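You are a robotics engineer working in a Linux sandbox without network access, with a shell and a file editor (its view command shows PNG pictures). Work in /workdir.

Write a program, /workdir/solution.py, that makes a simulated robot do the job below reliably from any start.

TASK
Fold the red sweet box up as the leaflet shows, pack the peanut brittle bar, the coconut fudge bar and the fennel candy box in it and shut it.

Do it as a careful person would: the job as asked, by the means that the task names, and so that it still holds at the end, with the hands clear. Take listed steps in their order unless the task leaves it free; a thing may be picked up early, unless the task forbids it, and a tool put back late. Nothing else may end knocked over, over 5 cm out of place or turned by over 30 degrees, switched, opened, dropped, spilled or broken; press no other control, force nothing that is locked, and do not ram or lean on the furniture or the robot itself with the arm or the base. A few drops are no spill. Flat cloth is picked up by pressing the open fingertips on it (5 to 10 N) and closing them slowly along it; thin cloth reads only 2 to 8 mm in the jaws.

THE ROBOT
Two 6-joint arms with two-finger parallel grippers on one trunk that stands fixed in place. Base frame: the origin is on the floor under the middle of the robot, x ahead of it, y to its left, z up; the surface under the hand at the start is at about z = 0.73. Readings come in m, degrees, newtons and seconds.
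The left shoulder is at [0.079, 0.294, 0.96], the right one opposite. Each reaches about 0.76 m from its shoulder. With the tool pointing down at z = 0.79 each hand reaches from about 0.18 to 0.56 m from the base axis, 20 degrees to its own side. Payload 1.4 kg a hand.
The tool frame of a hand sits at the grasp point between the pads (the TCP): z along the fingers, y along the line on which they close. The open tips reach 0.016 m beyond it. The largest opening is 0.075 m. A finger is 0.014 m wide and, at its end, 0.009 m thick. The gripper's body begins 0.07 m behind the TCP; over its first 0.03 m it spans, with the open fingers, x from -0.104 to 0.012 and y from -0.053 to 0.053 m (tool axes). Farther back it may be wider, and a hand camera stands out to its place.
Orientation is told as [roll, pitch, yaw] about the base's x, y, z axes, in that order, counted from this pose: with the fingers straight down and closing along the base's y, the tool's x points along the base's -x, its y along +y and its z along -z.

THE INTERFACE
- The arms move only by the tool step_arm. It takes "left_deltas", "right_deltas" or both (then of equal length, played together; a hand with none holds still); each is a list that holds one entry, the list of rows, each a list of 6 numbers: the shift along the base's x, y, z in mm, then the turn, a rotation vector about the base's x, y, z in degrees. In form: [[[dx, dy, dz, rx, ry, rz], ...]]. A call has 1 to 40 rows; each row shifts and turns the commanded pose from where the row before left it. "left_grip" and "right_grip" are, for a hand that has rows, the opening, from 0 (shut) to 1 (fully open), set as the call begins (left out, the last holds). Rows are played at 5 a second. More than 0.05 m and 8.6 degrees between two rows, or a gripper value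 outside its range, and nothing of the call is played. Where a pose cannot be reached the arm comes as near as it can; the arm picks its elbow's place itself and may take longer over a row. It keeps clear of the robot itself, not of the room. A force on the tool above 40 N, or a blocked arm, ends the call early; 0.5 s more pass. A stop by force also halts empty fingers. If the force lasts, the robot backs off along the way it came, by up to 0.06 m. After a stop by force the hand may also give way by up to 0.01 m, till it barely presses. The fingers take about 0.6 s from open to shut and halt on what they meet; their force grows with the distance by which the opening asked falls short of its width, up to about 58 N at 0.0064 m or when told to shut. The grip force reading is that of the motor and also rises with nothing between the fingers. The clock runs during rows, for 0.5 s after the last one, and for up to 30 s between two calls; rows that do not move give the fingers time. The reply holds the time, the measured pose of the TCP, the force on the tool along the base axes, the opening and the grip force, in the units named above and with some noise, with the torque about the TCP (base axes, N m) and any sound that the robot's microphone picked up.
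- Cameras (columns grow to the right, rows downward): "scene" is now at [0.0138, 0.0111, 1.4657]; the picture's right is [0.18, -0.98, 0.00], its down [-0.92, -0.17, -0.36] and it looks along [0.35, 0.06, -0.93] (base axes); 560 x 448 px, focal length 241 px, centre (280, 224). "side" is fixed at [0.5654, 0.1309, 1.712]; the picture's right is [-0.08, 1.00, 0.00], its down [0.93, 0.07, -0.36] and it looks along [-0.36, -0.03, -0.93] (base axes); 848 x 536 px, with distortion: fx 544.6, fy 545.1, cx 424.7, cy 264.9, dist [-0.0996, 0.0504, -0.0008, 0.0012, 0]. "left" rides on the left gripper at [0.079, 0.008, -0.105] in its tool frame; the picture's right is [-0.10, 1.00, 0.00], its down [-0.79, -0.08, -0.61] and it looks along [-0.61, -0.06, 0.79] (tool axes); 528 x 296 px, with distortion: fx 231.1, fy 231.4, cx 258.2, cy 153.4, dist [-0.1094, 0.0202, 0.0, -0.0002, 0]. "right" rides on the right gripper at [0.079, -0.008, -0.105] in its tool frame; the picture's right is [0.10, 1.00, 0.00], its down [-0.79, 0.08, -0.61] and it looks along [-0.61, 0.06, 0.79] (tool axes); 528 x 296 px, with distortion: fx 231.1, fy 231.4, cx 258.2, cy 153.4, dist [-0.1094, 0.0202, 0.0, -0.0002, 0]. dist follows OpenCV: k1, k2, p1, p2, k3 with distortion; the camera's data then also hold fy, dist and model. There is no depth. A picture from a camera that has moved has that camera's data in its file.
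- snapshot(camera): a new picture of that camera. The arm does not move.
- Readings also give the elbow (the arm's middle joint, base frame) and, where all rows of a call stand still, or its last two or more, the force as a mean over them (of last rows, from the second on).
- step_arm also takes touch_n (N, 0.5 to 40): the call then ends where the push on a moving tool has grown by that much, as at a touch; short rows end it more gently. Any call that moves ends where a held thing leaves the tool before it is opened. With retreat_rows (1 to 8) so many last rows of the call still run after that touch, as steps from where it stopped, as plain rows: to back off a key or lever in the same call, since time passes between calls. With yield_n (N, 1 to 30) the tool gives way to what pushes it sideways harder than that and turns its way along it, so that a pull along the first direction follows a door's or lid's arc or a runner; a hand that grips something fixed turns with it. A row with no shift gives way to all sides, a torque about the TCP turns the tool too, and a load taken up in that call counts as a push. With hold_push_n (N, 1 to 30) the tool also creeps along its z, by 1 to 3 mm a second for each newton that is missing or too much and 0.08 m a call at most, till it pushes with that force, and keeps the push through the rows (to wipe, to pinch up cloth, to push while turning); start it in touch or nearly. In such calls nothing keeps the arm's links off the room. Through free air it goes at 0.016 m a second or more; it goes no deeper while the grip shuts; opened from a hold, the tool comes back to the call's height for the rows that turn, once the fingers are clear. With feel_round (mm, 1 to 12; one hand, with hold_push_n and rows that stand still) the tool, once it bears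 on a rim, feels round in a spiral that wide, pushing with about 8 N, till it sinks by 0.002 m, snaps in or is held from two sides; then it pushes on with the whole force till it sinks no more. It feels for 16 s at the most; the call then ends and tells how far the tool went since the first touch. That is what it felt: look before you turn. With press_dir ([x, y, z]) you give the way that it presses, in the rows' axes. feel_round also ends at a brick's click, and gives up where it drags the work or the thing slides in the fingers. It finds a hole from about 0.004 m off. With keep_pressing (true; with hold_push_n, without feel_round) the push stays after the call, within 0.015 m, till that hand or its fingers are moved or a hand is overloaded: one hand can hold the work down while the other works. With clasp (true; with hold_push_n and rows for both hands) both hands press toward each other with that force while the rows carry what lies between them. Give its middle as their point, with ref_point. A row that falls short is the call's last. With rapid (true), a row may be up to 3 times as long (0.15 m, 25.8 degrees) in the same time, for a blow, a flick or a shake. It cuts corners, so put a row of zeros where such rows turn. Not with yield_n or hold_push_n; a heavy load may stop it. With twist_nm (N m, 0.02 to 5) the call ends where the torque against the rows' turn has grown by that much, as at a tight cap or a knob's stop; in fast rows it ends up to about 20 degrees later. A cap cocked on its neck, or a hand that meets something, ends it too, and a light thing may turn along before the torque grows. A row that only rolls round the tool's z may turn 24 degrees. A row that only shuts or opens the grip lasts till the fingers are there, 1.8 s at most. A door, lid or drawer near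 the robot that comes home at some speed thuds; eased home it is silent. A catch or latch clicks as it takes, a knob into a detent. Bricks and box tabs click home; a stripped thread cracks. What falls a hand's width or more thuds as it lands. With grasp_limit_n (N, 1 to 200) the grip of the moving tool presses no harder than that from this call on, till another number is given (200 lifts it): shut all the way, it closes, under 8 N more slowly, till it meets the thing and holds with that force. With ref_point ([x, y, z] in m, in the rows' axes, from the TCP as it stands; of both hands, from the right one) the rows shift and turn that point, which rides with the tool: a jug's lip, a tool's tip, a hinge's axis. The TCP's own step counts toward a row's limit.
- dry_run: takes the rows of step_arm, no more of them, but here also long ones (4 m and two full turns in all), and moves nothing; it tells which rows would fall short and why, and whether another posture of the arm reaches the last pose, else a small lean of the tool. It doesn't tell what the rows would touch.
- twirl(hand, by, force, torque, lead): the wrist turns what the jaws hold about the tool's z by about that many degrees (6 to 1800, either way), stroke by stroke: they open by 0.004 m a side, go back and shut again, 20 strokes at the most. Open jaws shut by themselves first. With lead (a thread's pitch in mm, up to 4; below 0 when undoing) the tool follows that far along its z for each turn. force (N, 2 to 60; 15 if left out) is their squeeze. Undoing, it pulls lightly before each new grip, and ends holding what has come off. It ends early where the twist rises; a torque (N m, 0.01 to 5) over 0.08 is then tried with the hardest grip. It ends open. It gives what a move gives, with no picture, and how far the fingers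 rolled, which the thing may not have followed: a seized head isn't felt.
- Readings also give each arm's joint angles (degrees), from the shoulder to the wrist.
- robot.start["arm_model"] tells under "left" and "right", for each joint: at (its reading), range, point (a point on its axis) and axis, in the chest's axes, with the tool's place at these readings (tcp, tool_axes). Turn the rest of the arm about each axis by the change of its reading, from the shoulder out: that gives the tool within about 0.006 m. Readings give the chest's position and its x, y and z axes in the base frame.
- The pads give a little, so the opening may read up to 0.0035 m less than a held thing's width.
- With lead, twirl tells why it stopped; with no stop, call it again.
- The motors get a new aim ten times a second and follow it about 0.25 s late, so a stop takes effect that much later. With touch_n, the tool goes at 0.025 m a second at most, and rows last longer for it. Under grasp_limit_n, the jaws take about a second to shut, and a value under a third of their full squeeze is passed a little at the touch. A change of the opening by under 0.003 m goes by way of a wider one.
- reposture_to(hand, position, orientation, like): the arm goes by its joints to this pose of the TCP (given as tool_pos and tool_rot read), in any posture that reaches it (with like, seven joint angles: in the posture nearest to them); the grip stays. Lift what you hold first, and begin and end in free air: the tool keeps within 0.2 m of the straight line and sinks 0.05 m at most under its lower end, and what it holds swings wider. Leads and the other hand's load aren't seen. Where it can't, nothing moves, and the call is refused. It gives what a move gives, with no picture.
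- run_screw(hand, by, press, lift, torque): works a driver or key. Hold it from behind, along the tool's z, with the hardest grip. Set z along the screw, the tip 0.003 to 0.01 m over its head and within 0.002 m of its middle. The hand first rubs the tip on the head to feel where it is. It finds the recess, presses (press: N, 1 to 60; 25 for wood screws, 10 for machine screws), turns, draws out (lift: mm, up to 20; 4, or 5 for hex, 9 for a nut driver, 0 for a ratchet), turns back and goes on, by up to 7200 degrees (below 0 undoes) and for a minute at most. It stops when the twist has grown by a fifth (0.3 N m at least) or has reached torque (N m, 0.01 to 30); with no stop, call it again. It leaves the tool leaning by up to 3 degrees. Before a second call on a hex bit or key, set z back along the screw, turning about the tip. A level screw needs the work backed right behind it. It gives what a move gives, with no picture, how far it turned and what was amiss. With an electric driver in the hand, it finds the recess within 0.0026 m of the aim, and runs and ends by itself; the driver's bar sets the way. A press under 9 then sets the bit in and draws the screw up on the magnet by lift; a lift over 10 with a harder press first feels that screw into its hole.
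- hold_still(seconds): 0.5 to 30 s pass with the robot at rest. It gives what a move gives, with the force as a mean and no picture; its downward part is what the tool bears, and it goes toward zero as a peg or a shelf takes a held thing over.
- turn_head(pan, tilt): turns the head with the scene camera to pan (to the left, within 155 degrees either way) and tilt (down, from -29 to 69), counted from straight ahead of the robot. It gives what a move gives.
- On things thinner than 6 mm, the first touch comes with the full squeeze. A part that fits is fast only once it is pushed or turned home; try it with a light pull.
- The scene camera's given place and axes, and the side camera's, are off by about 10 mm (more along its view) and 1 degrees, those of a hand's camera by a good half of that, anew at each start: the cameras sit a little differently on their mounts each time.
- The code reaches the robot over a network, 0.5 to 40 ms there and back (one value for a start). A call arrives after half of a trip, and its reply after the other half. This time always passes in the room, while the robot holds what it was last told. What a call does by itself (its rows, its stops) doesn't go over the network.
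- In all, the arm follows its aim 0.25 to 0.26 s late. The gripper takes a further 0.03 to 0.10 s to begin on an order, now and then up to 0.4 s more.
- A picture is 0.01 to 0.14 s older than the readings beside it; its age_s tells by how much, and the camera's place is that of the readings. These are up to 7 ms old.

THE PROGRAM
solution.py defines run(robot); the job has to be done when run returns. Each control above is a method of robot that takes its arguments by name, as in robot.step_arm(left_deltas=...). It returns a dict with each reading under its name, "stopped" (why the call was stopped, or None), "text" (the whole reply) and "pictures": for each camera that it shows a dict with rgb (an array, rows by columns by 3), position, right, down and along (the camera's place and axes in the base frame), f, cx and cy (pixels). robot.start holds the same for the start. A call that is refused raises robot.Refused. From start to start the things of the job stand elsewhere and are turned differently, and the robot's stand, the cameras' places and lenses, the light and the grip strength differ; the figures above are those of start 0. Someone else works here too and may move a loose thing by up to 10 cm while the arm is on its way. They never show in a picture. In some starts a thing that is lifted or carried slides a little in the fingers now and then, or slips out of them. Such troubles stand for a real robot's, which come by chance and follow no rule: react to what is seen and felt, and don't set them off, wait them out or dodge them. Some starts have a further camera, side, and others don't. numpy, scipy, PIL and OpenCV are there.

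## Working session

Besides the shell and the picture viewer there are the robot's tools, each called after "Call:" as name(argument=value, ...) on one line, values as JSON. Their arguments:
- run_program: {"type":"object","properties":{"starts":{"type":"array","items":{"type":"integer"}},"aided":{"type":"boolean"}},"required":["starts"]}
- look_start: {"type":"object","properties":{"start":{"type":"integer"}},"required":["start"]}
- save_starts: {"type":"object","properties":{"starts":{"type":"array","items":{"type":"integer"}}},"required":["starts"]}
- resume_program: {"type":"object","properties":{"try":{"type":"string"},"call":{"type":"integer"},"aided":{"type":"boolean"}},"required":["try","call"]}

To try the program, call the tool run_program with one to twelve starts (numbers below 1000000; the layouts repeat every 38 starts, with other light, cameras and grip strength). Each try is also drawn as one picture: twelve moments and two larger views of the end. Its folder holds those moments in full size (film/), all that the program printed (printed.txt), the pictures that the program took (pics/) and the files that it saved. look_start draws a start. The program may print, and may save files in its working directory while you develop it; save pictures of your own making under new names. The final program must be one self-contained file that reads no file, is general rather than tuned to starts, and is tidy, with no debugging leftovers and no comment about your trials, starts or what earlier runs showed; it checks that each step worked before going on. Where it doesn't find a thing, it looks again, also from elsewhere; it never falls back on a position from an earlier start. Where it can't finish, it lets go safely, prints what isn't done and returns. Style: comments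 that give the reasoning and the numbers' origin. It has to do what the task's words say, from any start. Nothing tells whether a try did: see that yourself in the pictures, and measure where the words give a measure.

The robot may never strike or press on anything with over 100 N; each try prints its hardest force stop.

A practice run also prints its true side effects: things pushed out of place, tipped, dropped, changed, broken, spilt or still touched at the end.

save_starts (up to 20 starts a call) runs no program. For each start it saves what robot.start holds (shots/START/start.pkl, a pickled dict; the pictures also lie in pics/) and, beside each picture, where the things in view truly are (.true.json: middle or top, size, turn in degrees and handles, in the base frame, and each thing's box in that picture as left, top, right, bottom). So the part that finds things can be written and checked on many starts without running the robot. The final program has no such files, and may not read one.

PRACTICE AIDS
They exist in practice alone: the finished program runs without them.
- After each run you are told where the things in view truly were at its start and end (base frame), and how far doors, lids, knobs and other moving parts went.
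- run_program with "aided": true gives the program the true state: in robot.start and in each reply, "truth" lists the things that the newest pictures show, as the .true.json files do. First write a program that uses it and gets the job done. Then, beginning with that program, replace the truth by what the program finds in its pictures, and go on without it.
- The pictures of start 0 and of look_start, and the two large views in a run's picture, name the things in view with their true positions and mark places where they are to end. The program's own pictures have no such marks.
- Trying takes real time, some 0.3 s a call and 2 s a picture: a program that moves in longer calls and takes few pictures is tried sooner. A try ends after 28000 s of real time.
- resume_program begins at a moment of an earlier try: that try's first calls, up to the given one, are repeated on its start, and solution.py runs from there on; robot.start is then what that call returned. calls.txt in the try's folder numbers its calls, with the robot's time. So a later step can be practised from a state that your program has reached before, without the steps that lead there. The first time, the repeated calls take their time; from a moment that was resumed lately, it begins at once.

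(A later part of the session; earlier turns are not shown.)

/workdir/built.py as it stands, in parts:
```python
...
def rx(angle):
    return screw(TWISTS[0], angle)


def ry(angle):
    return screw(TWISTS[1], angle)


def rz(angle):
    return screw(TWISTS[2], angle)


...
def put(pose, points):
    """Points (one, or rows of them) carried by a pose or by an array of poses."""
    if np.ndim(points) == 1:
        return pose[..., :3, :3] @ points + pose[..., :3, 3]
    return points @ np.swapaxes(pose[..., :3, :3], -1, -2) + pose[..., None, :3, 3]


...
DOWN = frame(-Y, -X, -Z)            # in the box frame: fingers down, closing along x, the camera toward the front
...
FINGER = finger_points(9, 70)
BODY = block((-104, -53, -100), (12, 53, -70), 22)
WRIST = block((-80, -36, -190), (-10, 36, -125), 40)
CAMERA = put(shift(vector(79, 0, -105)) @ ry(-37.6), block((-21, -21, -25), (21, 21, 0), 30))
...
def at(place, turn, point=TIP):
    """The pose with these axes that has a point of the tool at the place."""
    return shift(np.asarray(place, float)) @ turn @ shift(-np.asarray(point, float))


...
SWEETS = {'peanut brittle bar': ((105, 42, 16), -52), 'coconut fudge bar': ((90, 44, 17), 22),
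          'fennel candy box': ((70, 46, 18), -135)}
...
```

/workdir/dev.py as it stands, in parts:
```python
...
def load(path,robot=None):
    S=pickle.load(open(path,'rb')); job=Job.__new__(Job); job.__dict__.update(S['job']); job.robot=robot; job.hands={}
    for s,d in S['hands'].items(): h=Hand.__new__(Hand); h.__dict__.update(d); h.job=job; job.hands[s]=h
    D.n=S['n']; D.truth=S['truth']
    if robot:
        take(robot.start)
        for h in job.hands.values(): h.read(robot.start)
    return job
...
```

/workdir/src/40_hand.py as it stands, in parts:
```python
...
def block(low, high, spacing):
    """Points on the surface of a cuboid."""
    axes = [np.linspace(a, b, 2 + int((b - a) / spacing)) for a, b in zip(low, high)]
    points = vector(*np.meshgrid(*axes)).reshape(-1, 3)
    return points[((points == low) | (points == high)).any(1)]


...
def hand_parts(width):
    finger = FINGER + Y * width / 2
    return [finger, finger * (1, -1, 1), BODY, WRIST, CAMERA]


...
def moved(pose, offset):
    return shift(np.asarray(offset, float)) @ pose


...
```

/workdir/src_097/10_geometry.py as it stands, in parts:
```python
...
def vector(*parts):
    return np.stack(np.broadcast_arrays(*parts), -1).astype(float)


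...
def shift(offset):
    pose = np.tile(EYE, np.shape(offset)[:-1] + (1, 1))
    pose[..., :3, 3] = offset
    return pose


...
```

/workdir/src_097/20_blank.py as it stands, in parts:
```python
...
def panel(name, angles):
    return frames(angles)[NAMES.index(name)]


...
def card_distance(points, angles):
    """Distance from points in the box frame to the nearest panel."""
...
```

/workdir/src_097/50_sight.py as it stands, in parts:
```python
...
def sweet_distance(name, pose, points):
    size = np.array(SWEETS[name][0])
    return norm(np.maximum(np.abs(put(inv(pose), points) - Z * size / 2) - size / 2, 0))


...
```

```bash
cd /workdir; export OMP_NUM_THREADS=1; cat > src/75_sweets.py <<'E'
# ---------------------------------------------------------------------------------------------------- the sweets

def list_grasps():
    """Grasps across a sweet's width in its own frame, and what each costs: upright, square and in the middle is best."""
    lean, roll, yaw, flip, along = (values.ravel() for values in np.meshgrid(
        np.arange(-50, 51, 5), [0, -7, 7, -14, 14], [0, -12, 12, -24, 24], [90, -90], [0, -22, 22]))
    poses = at(np.outer(along, X), rz(yaw) @ rx(roll) @ ry(lean) @ rz(flip) @ DOWN)
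    lift = 2.5 - put(poses, np.vstack(hand_parts(45)))[..., 2].min(-1)
    costs = np.abs(lean) + 3 * np.abs(roll) + 2 * np.abs(yaw) + 2 * np.abs(along)
    return moved(poses, np.outer(lift, Z))[lift < 13], costs[lift < 13]


GRASPS, GRASP_COSTS = list_grasps()
UPRIGHT = GRASPS[GRASP_COSTS == 0]
FINE_BODY = np.vstack([block(BODY.min(0), BODY.max(0), 12), WRIST, CAMERA])
STACK = vector(0, -4, 0)            # in the box: the gripper's body just clears the lid, and the fingers the front wall


def opening(name):
    return SWEETS[name][0][1] + 22


def grasp_gaps(job, name, poses):
    """How near the open hand comes to the card, or its fingers to the sweets that are not under this one."""
    fingers = put(poses, np.vstack(hand_parts(opening(name))[:2]))
    gaps = [sweet_distance(other, place, fingers).min(-1) - 2 for other, place in job.sweets.items()
            if other != name and other not in job.packed]
    # The fingers may brush the box's walls, which guide them; the body must not come down on a panel.
    gaps += [job.card_distance(fingers[:, fingers[0, :, 2] > -np.inf]).min(-1), job.card_distance(put(poses, FINE_BODY)).min(-1) - 5]
    return np.min(gaps, 0)
E
python3 - <<'E'
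import dev
from dev import *
print(FINGER[:, 2].max(), len(FINGER), len(BODY))
job=load('runs/097_start17/st/'+sorted(os.listdir('runs/097_start17/st'))[-6]); print(job.packed,job.angles)
A=job.angles|{'wing':0,'left wing':0,'flap':0,'lid':0}
for z in (4,20,37):
  for y in (-10,-7,-4,0,3):
    for w in (64,68):
        p=shift(vector(0,y,z))@UPRIGHT[0]; F=put(p,np.vstack(hand_parts(w)[:2])); F=F[F[:,2]>10]
        print(z,y,w,round(card_distance(F,A).min(),1),round(np.abs(F[F[:,2]<62,1]).max(),1),round(card_distance(put(p,block(BODY.min(0), BODY.max(0), 12)),A).min(),1),end=' | ')
    print()
E
```

```text
16.0 78 106
['peanut brittle bar'] {'base': np.float64(0.044029067191732225), 'front': np.float64(90.56849641661738), 'back': np.float64(83.89972386163387), 'lid': np.float64(1.289970174774356), 'flap': np.float64(1.2561438444727275), 'front ear': 90, 'back ear': 90, 'outer': np.float64(89.76569636977244), 'top': 81, 'inner': 99, 'wing': np.float64(-0.6865192758886534), 'left front ear': np.float64(90.00452522484302), 'left back ear': 90, 'left outer': np.float64(89.60944747454447), 'left top': np.float64(80.98818314737538), 'left inner': np.float64(98.98984236233015), 'left wing': np.float64(2.874455828357439)}
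4 -10 64 0.3 60.1 23.8 | 4 -10 68 -1.3 62.1 23.8 | 
4 -7 64 -0.3 57.1 21.2 | 4 -7 68 -0.7 59.1 21.2 | 
4 -4 64 2.7 54.1 18.2 | 4 -4 68 0.7 56.1 18.2 | 
4 0 64 6.4 50.1 14.2 | 4 0 68 4.6 52.1 14.2 | 
4 3 64 9.2 53.1 11.2 | 4 3 68 7.3 55.1 11.2 | 
20 -10 64 0.7 53.2 25.9 | 20 -10 68 -0.5 55.2 25.9 | 
20 -7 64 3.6 50.2 22.9 | 20 -7 68 1.7 52.2 22.9 | 
20 -4 64 6.6 47.2 19.9 | 20 -4 68 4.6 49.2 19.9 | 
20 0 64 10.6 43.2 15.9 | 20 0 68 8.6 45.2 15.9 | 
20 3 64 12.4 46.2 12.9 | 20 3 68 10.4 48.2 12.9 | 
37 -10 64 5.8 51.0 27.7 | 37 -10 68 3.8 53.0 27.7 | 
37 -7 64 8.8 48.0 24.7 | 37 -7 68 6.8 50.0 24.7 | 
37 -4 64 11.8 45.0 21.7 | 37 -4 68 9.8 47.0 21.7 | 
37 0 64 15.8 41.0 17.7 | 37 0 68 13.8 43.0 17.7 | 
37 3 64 14.2 44.0 14.8 | 37 3 68 12.2 46.0 14.8 | 
```

```bash
cd /workdir; ls; wc -l src/*.py
```

```text
__pycache__
a.txt
b.txt
build.py
built.py
core.py
dev.py
dp.py
e.py
e1_walls.py
ed.py
f0.txt
f16.txt
f22.txt
f28.txt
f3.txt
f31.txt
f34.txt
f4.txt
f7.txt
fake.py
fake0.py
feas.py
ff.sh
geo.py
lg.py
lib0.py
lk.py
model.py
mont.py
p93.py
pics
plan.py
runs
shots
solution.py
solution_097stub.py
solution_dev.py
src
src_091
src_092
src_095
src_097
start0
survey.py
t1.py
t10.py
t11.py
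t12.py
t13.py
t14.py
t15.py
t16.py
t17.py
t18.py
t19.py
t2.py
t20.py
t21.py
t22.py
t23.py
t24.py
t25.py
t26.py
t27.py
t28.py
t29.py
t3.py
t30.py
t31.py
t32.py
t33.py
t34.py
t35.py
t36.py
t37.py
t38.py
t39.py
t4.py
t40.py
t41.py
t42.py
t43.py
t44.py
t45.py
t46.py
t47.py
t48.py
t49.py
t5.py
t50.py
t51.py
t52.py
t6.py
t60.py
t61.py
t62.py
t63.py
t64.py
t65.py
t66.py
t67.py
t68.py
t69.py
t7.py
t70.py
t71.py
t72.py
t73.py
t8.py
t80.py
t81.py
t82.py
t9.py
v
vis0.py
vw.py
   179 src/10_geometry.py
   100 src/20_blank.py
   163 src/30_arm.py
   331 src/40_hand.py
   386 src/50_sight.py
   313 src/60_job.py
   319 src/70_place.py
    30 src/75_sweets.py
   507 src/80_fold.py
    47 src/90_run.py
  2375 total
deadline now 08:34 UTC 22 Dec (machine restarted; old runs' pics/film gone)
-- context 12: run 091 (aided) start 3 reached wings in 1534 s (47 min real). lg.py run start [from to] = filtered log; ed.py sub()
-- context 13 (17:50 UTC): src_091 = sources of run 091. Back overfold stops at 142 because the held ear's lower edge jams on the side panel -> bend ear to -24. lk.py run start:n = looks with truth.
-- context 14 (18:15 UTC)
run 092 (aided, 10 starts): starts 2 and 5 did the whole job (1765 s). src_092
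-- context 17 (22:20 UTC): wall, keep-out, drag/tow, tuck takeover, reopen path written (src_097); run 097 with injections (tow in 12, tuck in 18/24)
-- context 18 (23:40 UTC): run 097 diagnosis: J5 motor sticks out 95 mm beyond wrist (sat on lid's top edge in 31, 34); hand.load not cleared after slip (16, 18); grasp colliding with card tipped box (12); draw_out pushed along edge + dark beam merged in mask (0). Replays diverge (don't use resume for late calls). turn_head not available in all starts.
```

```bash
cd /workdir; cat src/75_sweets.py; echo ==========OLD; cat src_097/75_sweets.py
```

```text
# ---------------------------------------------------------------------------------------------------- the sweets

def list_grasps():
    """Grasps across a sweet's width in its own frame, and what each costs: upright, square and in the middle is best."""
    lean, roll, yaw, flip, along = (values.ravel() for values in np.meshgrid(
        np.arange(-50, 51, 5), [0, -7, 7, -14, 14], [0, -12, 12, -24, 24], [90, -90], [0, -22, 22]))
    poses = at(np.outer(along, X), rz(yaw) @ rx(roll) @ ry(lean) @ rz(flip) @ DOWN)
    lift = 2.5 - put(poses, np.vstack(hand_parts(45)))[..., 2].min(-1)
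    costs = np.abs(lean) + 3 * np.abs(roll) + 2 * np.abs(yaw) + 2 * np.abs(along)
    return moved(poses, np.outer(lift, Z))[lift < 13], costs[lift < 13]


GRASPS, GRASP_COSTS = list_grasps()
UPRIGHT = GRASPS[GRASP_COSTS == 0]
FINE_BODY = np.vstack([block(BODY.min(0), BODY.max(0), 12), WRIST, CAMERA])
STACK = vector(0, -4, 0)            # in the box: the gripper's body just clears the lid, and the fingers the front wall


def opening(name):
    return SWEETS[name][0][1] + 22


def grasp_gaps(job, name, poses):
    """How near the open hand comes to the card, or its fingers to the sweets that are not under this one."""
    fingers = put(poses, np.vstack(hand_parts(opening(name))[:2]))
    gaps = [sweet_distance(other, place, fingers).min(-1) - 2 for other, place in job.sweets.items()
            if other != name and other not in job.packed]
    # The fingers may brush the box's walls, which guide them; the body must not come down on a panel.
    gaps += [job.card_distance(fingers[:, fingers[0, :, 2] > -np.inf]).min(-1), job.card_distance(put(poses, FINE_BODY)).min(-1) - 5]
    return np.min(gaps, 0)
==========OLD
# ---------------------------------------------------------------------------------------------------- the sweets

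def list_grasps():
    """Grasps across a sweet's width in its own frame, and what each costs: upright and square is best."""
    lean, roll, yaw, flip = (values.ravel() for values in np.meshgrid(np.arange(-50, 51, 5), [0, -7, 7, -14, 14],
                                                                      [0, -12, 12, -24, 24], [90, -90]))
    poses = at((0, 0, 0), rz(yaw) @ rx(roll) @ ry(lean) @ rz(flip) @ DOWN)
    lift = 2.5 - put(poses, np.vstack(hand_parts(45)))[..., 2].min(-1)
    return moved(poses, np.outer(lift, Z))[lift < 13], (np.abs(lean) + 3 * np.abs(roll) + 2 * np.abs(yaw))[lift < 13]


GRASPS, GRASP_COSTS = list_grasps()
UPRIGHT = GRASPS[GRASP_COSTS == 0]


def opening(name):
    return SWEETS[name][0][1] + 22


def choose_grasp(job, name, hands, goal=None):
    """The cheapest grasp that a hand reaches, if given also with the sweet at the goal: (cost, hand, grasp), or None."""
    options, pose = [], job.sweets[name]
    fingers = put(pose @ GRASPS, np.vstack(hand_parts(opening(name))[:2])[::3])
    gaps = [sweet_distance(other, place, fingers).min(-1) for other, place in job.sweets.items()
            if other != name and place[2, 3] > pose[2, 3] - 8]
    gaps.append(job.card_distance(put(pose @ GRASPS, np.vstack(hand_parts(opening(name)))[::4])).min(-1) + 3 * (pose[2, 3] > 0))
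    costs = GRASP_COSTS + 8 * np.maximum(4 - np.min(gaps, 0), 0)
    for hand in hands:
        ease = np.min([hand.ease(moved(end @ GRASPS, up * Z)) for end in (pose, pose if goal is None else goal)
                       for up in (0, 50)], 0)
        # Each time that an arm has failed to reach, more room is asked for.
        cost = np.where(ease > min(2 + 1.5 * len(job.awkward), 7), costs + 3 * np.maximum(AMPLE - ease, 0), np.inf)
        options.append((cost.min(), hand, GRASPS[cost.argmin()]))
    best = min(options, key=lambda option: option[0])
    return best if np.isfinite(best[0]) else None


def held(hand, name):
    return 10 < hand.width < opening(name) - 6


def transfer(hand, name, grasp, goal, height):
    """Pick a sweet up and lay it down at the goal, coming from that height."""
    job = hand.job
    hand.clear_way()
    hand.travel(moved(job.sweets[name] @ grasp, 70 * Z), OPEN)
    # Loose things get moved about, so the last look comes just before the hand goes down.
    found = find_sweet(name, [hand.snap()], job.tints)
    if found and norm(found[0][1][:3, 3] - job.sweets[name][:3, 3]) > 12:
        raise Trouble(f'the {name} has moved')
    pose = job.sweets[name] @ grasp
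    hand.go(moved(pose, 25 * Z), grip=opening(name))
    hand.go(pose, step=10)
    hand.go(grip=0, squeeze=18, wait=6)
    hand.go(moved(pose, 45 * Z), step=15)
    if not held(hand, name):
        raise Trouble(f'the jaws missed the {name}')
    hand.load = put(inv(grasp), solid(name))
    try:
        hand.travel(moved(goal @ grasp, height * Z))
        if held(hand, name):
            hand.go(moved(goal @ grasp, 15 * Z), step=20)
            hand.go(goal @ grasp, step=8)
    except Trouble:
        if held(hand, name):                # it is laid back, not dropped
            hand.travel(moved(pose, 45 * Z))
            hand.go(pose, step=10)
        raise
    if not held(hand, name):
        raise Trouble(f'the {name} slipped out')
    job.sweets[name], hand.load = goal, np.zeros((0, 3))
    hand.go(grip=opening(name) - 4, wait=3)
    hand.go(moved(hand.aim, (height + 20) * Z), step=20)


def draw_out(job, name):
    """Push a sweet that no hand can grasp toward the middle of the table, square to one of its sides."""
    pose, sides = job.sweets[name], np.array([X, Y, -X, -Y])
    starts = put(pose, 3 * Z - sides * (np.array(SWEETS[name][0]) / 2 + 24))
    drag(job, starts, sides @ pose[:3, :3].T, unit(vector(400, .7 * pose[1, 3], 0) - pose[:3, 3]), 0)


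def set_aside(job, name):
    """Lay a sweet where it is easy to pick up again, away from where the box and the hands have been or will be."""
    job.let_go()
    job.spot(name)
    choice = choose_grasp(job, name, job.hands.values())
    if choice is None:
        return draw_out(job, name)
    _, hand, grasp = choice
    goals = lying(*np.mgrid[140:540:20, -560:561:20, 0:360:30].reshape(3, -1))
    outlines = put(goals, block(*footprint(name)[::2], 30))
    ease = np.minimum(hand.ease(goals @ grasp), np.max([hand.ease(goals @ upright) for upright in UPRIGHT], 0))
    gaps = [FLOOR.read(np.minimum(job.room.table, job.room.free), outlines) + 15, job.card_distance(outlines)]
    gaps += [sweet_distance(other, pose, outlines) for other, pose in job.sweets.items() if other != name]
    gap = np.min(gaps, (0, 2))
    # The box is worked on in front of either shoulder, and its panels reach about 300 mm from its middle.
    busy = [job.box[:3, 3], vector(400, 110 * hand.side, 0), vector(400, -110 * hand.side, 0)]
    scores = (np.minimum(FLOOR.read(FLOOR.distance(job.swept), outlines).min(-1), 70) + np.minimum(gap, 60) / 2
              + np.minimum(cKDTree(busy).query(goals[:, :3, 3])[0], 360) / 4 + 3 * np.minimum(ease, AMPLE)
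              - norm(goals[:, :3, 3] - job.sweets[name][:3, 3]) / 50)
    allowed = np.flatnonzero((gap > 30) & (ease > 5))
    if not len(allowed):
        raise Trouble(f'there is no room for the {name}')
    goal = goals[allowed[scores[allowed].argmax()]]
    if norm(difference(goal, job.sweets[name])) > 25:
        transfer(hand, name, grasp, goal, 50)
    job.fresh = False


def make_way(job, boxes, poses, spots=np.zeros((0, 3))):
    """Set aside the sweets that the box would meet on its way, or the hands at its end. Tells whether there were any."""
    card = put(boxes, np.vstack([rim(job.angles), block((-93, -59, 0), (93, 59, 1), 24)])).reshape(-1, 3)
    points = np.vstack([card, spots, *[hand.points(hand.world(pose, boxes[-1]), OPEN) for hand, pose, _ in poses]])
    job.swept |= FLOOR.fill(hull_of(points[points[:, 2] < 40]))
    # A sweet that has been moved twice is left where it is: it comes to no harm by being pushed along.
    in_the_way = [name for name, pose in job.sweets.items() if name not in job.packed and job.moves.count(name) < 2
                  and sweet_distance(name, pose, points).min() < 20]
    for name in in_the_way:
        job.moves.append(name)
        set_aside(job, name)
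    return bool(in_the_way)


def stowed(job, name):
    """Whether a sweet lies in the box, clear of the strips along the walls where the wings and the flap come down."""
    return (np.abs(put(inv(job.box) @ job.sweets[name], footprint(name))[:, :2] - (0, 6)) < (76, 53)).all()


def pack(job, name):
    """Stack a sweet in the middle of the box."""
    goal = shift(vector(0, -4, job.stack_height() + 1))
    upright = [moved(goal @ UPRIGHT[0], up * Z) for up in (0, 90)]
    side = LEFT if job.sweets[name][1, 3] > -100 else RIGHT
    hand = arrange(job, upright, [side])
    job.spot(name)
    if not stowed(job, name):
        choices = [(choose_grasp(job, name, [hand], job.box @ goal @ rz(turn)), turn) for turn in (0, 180)]
        # Leaning by more than 20 degrees, the hand would not fit between the walls.
        choices = [(*choice, turn) for choice, turn in choices if choice and choice[2][2, 2] < -cos(21)]
        if not choices:
            return set_aside(job, name)
        _, _, grasp, turn = min(choices, key=lambda choice: choice[0])
        job.fresh = False
        transfer(hand, name, grasp, job.box @ goal @ rz(turn), 85)
        job.spot(name)
    if stowed(job, name):
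        job.packed.append(name)
```

```bash
cd /workdir; cat src/10_geometry.py src/20_blank.py
```

```text
"""Fold the red sweet box (a roll-end tray with a tuck lid), pack the three sweets in it and shut it.

Lengths are in mm, angles in degrees, forces in N. The world frame is the robot's base frame with z = 0 on the
table. Poses are 4 x 4 matrices, and most functions take whole arrays of them.

The box frame has its origin in the middle of the box's floor, y toward the lid and x toward the right side wall.
The box is symmetric, so every move is written for the right hand and the right side; the left hand plays it mirrored.
"""
from functools import partial

import cv2
import numpy as np
from scipy.ndimage import distance_transform_edt, map_coordinates
from scipy.optimize import least_squares
from scipy.spatial import cKDTree
from scipy.spatial.transform import Rotation

DEG = np.pi / 180
TABLE = 730                 # height of the table in the base frame
RIGHT, LEFT = 1, -1
EYE = np.eye(4)
X, Y, Z = np.eye(3)


class Trouble(Exception):
    """A step did not go as planned: the hands let go, and the program looks again before it goes on."""


class OutOfReach(Trouble):
    """An arm could not get where it was sent."""


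# ---------------------------------------------------------------------------------------------------- geometry

def sin(a):
    return np.sin(a * DEG)


def cos(a):
    return np.cos(a * DEG)


def atan2(y, x):
    return np.arctan2(y, x) / DEG


def wrap(a):
    return (a + 180) % 360 - 180


def norm(v):
    return np.linalg.norm(v, axis=-1)


def unit(v):
    return v / np.maximum(norm(v), 1e-9)[..., None]


def dot(a, b):
    return (a * b).sum(-1)


def vector(*parts):
    return np.stack(np.broadcast_arrays(*parts), -1).astype(float)


def twist(axis, point=(0, 0, 0)):
    """Generator of the turns about a line."""
    matrix = np.zeros((4, 4))
    matrix[:3, :3] = np.cross(np.eye(3), axis)
    matrix[:3, 3] = -matrix[:3, :3] @ point
    return matrix


def screw(generator, angle):
    angle = np.asarray(angle)[..., None, None]
    return EYE + sin(angle) * generator + (1 - cos(angle)) * (generator @ generator)


TWISTS = [twist(axis) for axis in (X, Y, Z)]


def rx(angle):
    return screw(TWISTS[0], angle)


def ry(angle):
    return screw(TWISTS[1], angle)


def rz(angle):
    return screw(TWISTS[2], angle)


def shift(offset):
    pose = np.tile(EYE, np.shape(offset)[:-1] + (1, 1))
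    pose[..., :3, 3] = offset
    return pose


def frame(x, y, z, origin=(0, 0, 0)):
    pose = shift(origin + 0. * z)
    pose[..., :3, :3] = np.stack([x, y, z], -1)
    return pose


def nudge(step):
    """Pose from a shift and a rotation vector (six numbers)."""
    pose = shift(step[..., :3])
    turns = Rotation.from_rotvec(step[..., 3:].reshape(-1, 3), degrees=True)
    pose[..., :3, :3] = turns.as_matrix().reshape(pose[..., :3, :3].shape)
    return pose


def difference(a, b):
    """The shift and the rotation vector that lead from pose b to pose a."""
    turn = a[..., :3, :3] @ np.swapaxes(b[..., :3, :3], -1, -2)
    turn = Rotation.from_matrix(turn.reshape(-1, 3, 3)).as_rotvec(degrees=True).reshape(turn.shape[:-1])
    return np.concatenate([a[..., :3, 3] - b[..., :3, 3], turn], -1)


def between(a, b, t):
    """Poses on the straight way from a to b."""
    part = nudge(np.multiply.outer(t, difference(b, a)))
    part[..., :3, :3] = part[..., :3, :3] @ a[:3, :3]
    part[..., :3, 3] += a[:3, 3]
    return part


inv = np.linalg.inv


def put(pose, points):
    """Points (one, or rows of them) carried by a pose or by an array of poses."""
    if np.ndim(points) == 1:
        return pose[..., :3, :3] @ points + pose[..., :3, 3]
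    return points @ np.swapaxes(pose[..., :3, :3], -1, -2) + pose[..., None, :3, 3]


def lying(x, y, yaw):
    """Pose of a thing on the table."""
    return shift(vector(x, y, 0)) @ rz(yaw)


def place_of(pose):
    return vector(pose[..., 0, 3], pose[..., 1, 3], atan2(pose[..., 1, 0], pose[..., 0, 0]))


def hull_of(points):
    """The outline of some points, seen from above."""
    return cv2.convexHull(points[:, :2].astype(np.float32))[:, 0]


class Grid:
    """Square cells over a rectangle; arrays over it are indexed by x, then y."""

    def __init__(self, low, high, cell):
        self.low, self.cell = np.array(low, float), cell
        xs, ys = (np.arange(a, b, cell) for a, b in zip(low, high))
        self.points = vector(xs[:, None], ys, 0)
        self.shape = np.array(self.points.shape[:2])

    def index(self, points):
        return (points[..., :2] - self.low) / self.cell

    def read(self, values, points):
        i = np.clip(np.rint(self.index(points)).astype(int), 0, self.shape - 1)
        return values[i[..., 0], i[..., 1]]

    def fill(self, *outlines):
        mask = np.zeros(self.shape, np.uint8)
        for outline in outlines:
            cv2.fillPoly(mask, [np.rint(16 * self.index(outline)[:, ::-1]).astype(np.int32)], 1, shift=4)
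        return mask > 0

    def distance(self, mask):
        """Distance from the marked cells; negative among them."""
        return self.cell * (distance_transform_edt(~mask) - distance_transform_edt(mask)).astype(np.float32)


# ---------------------------------------------------------------------------------------------------- the box

CARD = 3                    # thickness; the creases turn about the card's middle


def mirrored(outline):
    return [(-x, y) for x, y in outline[::-1]]


def whole(half):
    return half + mirrored(half)


# The flat blank, measured in rectified pictures. For each panel: its parent, a point of its crease, the direction
# from the crease to its free end, and its outline (counterclockwise). Angles are 0 when flat, positive folded in.
EAR = [(89.9, 62.8), (142, 62.8), (145.3, 65.5), (145.3, 106), (123, 119.5), (89.9, 122.5)]
PANELS = {
    'base': (None, (0, 59), -Y, whole([(93.3, -59), (93.3, 59)])),      # the lid's weight can rock the box back
    'front': ('base', (0, -59), -Y, whole([(0, -113.5), (7.4, -116.6), (10.5, -124), (89.9, -123.5), (89.9, -59)])),
    'back': ('base', (0, 59), Y, whole([(89.9, 59), (89.9, 123.8)])),
    'lid': ('back', (0, 123.8), Y, whole([(82, 123.8), (82, 238.5)])),
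    'flap': ('lid', (0, 238.5), Y, whole([(78.3, 238.5), (78.3, 279), (75.8, 288), (69, 294.8), (60, 297.3)])),
}
SIDE_PANELS = {
    'front ear': ('front', (89.9, 0), X, [(x, -y) for x, y in EAR[::-1]]),
    'back ear': ('back', (89.9, 0), X, EAR),
    'outer': ('base', (93.3, 0), X, [(93.3, -60.3), (158.3, -60.3), (158.3, 60.3), (93.3, 60.3)]),
    'top': ('outer', (158.3, 0), X, [(158.3, -56), (165.1, -56), (165.1, 56), (158.3, 56)]),
    'inner': ('top', (165.1, 0), X, [(165.1, -56), (228.5, -54), (228.5, 54), (165.1, 56)]),
    'wing': ('lid', (82, 0), X, [(82, 126.5), (95, 129.5), (108, 137.5), (124, 153.5), (138.5, 175),
                                 (138.5, 212.5), (82, 232)]),
}


def on_side(name, side):
    return 'left ' + name if side == LEFT and name in SIDE_PANELS else name


PANELS |= SIDE_PANELS
PANELS |= {on_side(name, LEFT): (on_side(parent, LEFT), (-x, y), -out, mirrored(outline))
           for name, (parent, (x, y), out, outline) in SIDE_PANELS.items()}
NAMES = list(PANELS)
PARENTS = [NAMES.index(parent or 'base') for parent, _, _, _ in PANELS.values()]
OUTLINES = [vector(*np.transpose(outline), CARD / 2) for _, _, _, outline in PANELS.values()]
CREASES = np.array([twist(np.cross(out, Z), (*point, CARD / 2)) for _, point, out, _ in PANELS.values()])
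RIDES_ON = np.eye(len(NAMES), dtype=bool)           # [i, j]: panel i moves when crease j turns
for child, parent in enumerate(PARENTS):
    RIDES_ON[child] |= RIDES_ON[parent]

SHEET = Grid((-290, -185), (290, 360), 1)
OUTSIDE = [SHEET.distance(SHEET.fill(outline)) for outline in OUTLINES]      # in-plane distance from each panel
MIDDLE = np.array([0, 59, 0.])                      # the flat blank's centre of area


def frames(angles):
    """For each panel, the pose that takes it from the flat blank to its folded place in the box frame."""
    poses = screw(CREASES, [angles.get(name, 0) for name in NAMES])
    for child in range(1, len(NAMES)):
        poses[child] = poses[PARENTS[child]] @ poses[child]
    return poses


def panel(name, angles):
    return frames(angles)[NAMES.index(name)]


def corners(angles):
    return np.vstack([put(pose, outline) for pose, outline in zip(frames(angles), OUTLINES)])


def card_distance(points, angles):
    """Distance from points in the box frame to the nearest panel."""
    nearest = np.inf
    for pose, outside in zip(inv(frames(angles)), OUTSIDE):
        flat = put(pose, points)
        nearest = np.minimum(nearest, np.hypot(np.maximum(SHEET.read(outside, flat), 0), flat[..., 2] - CARD / 2))
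    return nearest - CARD / 2


def edge_samples(spacing):
    """Points along all panel outlines, with their outward normals and their panels' numbers."""
    rows = []
    for number, outline in enumerate(OUTLINES):
        for a, b in zip(outline, np.roll(outline, -1, 0)):
            count = int(norm(b - a) / spacing)
            rows += [(*(a + (b - a) * (i + .5) / count), *np.cross(unit(b - a), Z), number) for i in range(count)]
    rows = np.array(rows)
    return rows[:, :3], rows[:, 3:6], rows[:, 6].astype(int)


EDGE_POINTS, EDGE_NORMALS, EDGE_PANELS = edge_samples(6)
EDGE_IS_CUT = np.min([SHEET.read(outside, EDGE_POINTS + 2 * EDGE_NORMALS) for outside in OUTSIDE], 0) > 0


def rim(angles):
    """Points every 24 mm along the card's cut edges, in the box frame."""
    poses, points = frames(angles)[EDGE_PANELS[EDGE_IS_CUT][::4]], EDGE_POINTS[EDGE_IS_CUT][::4]
    return dot(poses[:, :3, :3], points[:, None]) + poses[:, :3, 3]
```

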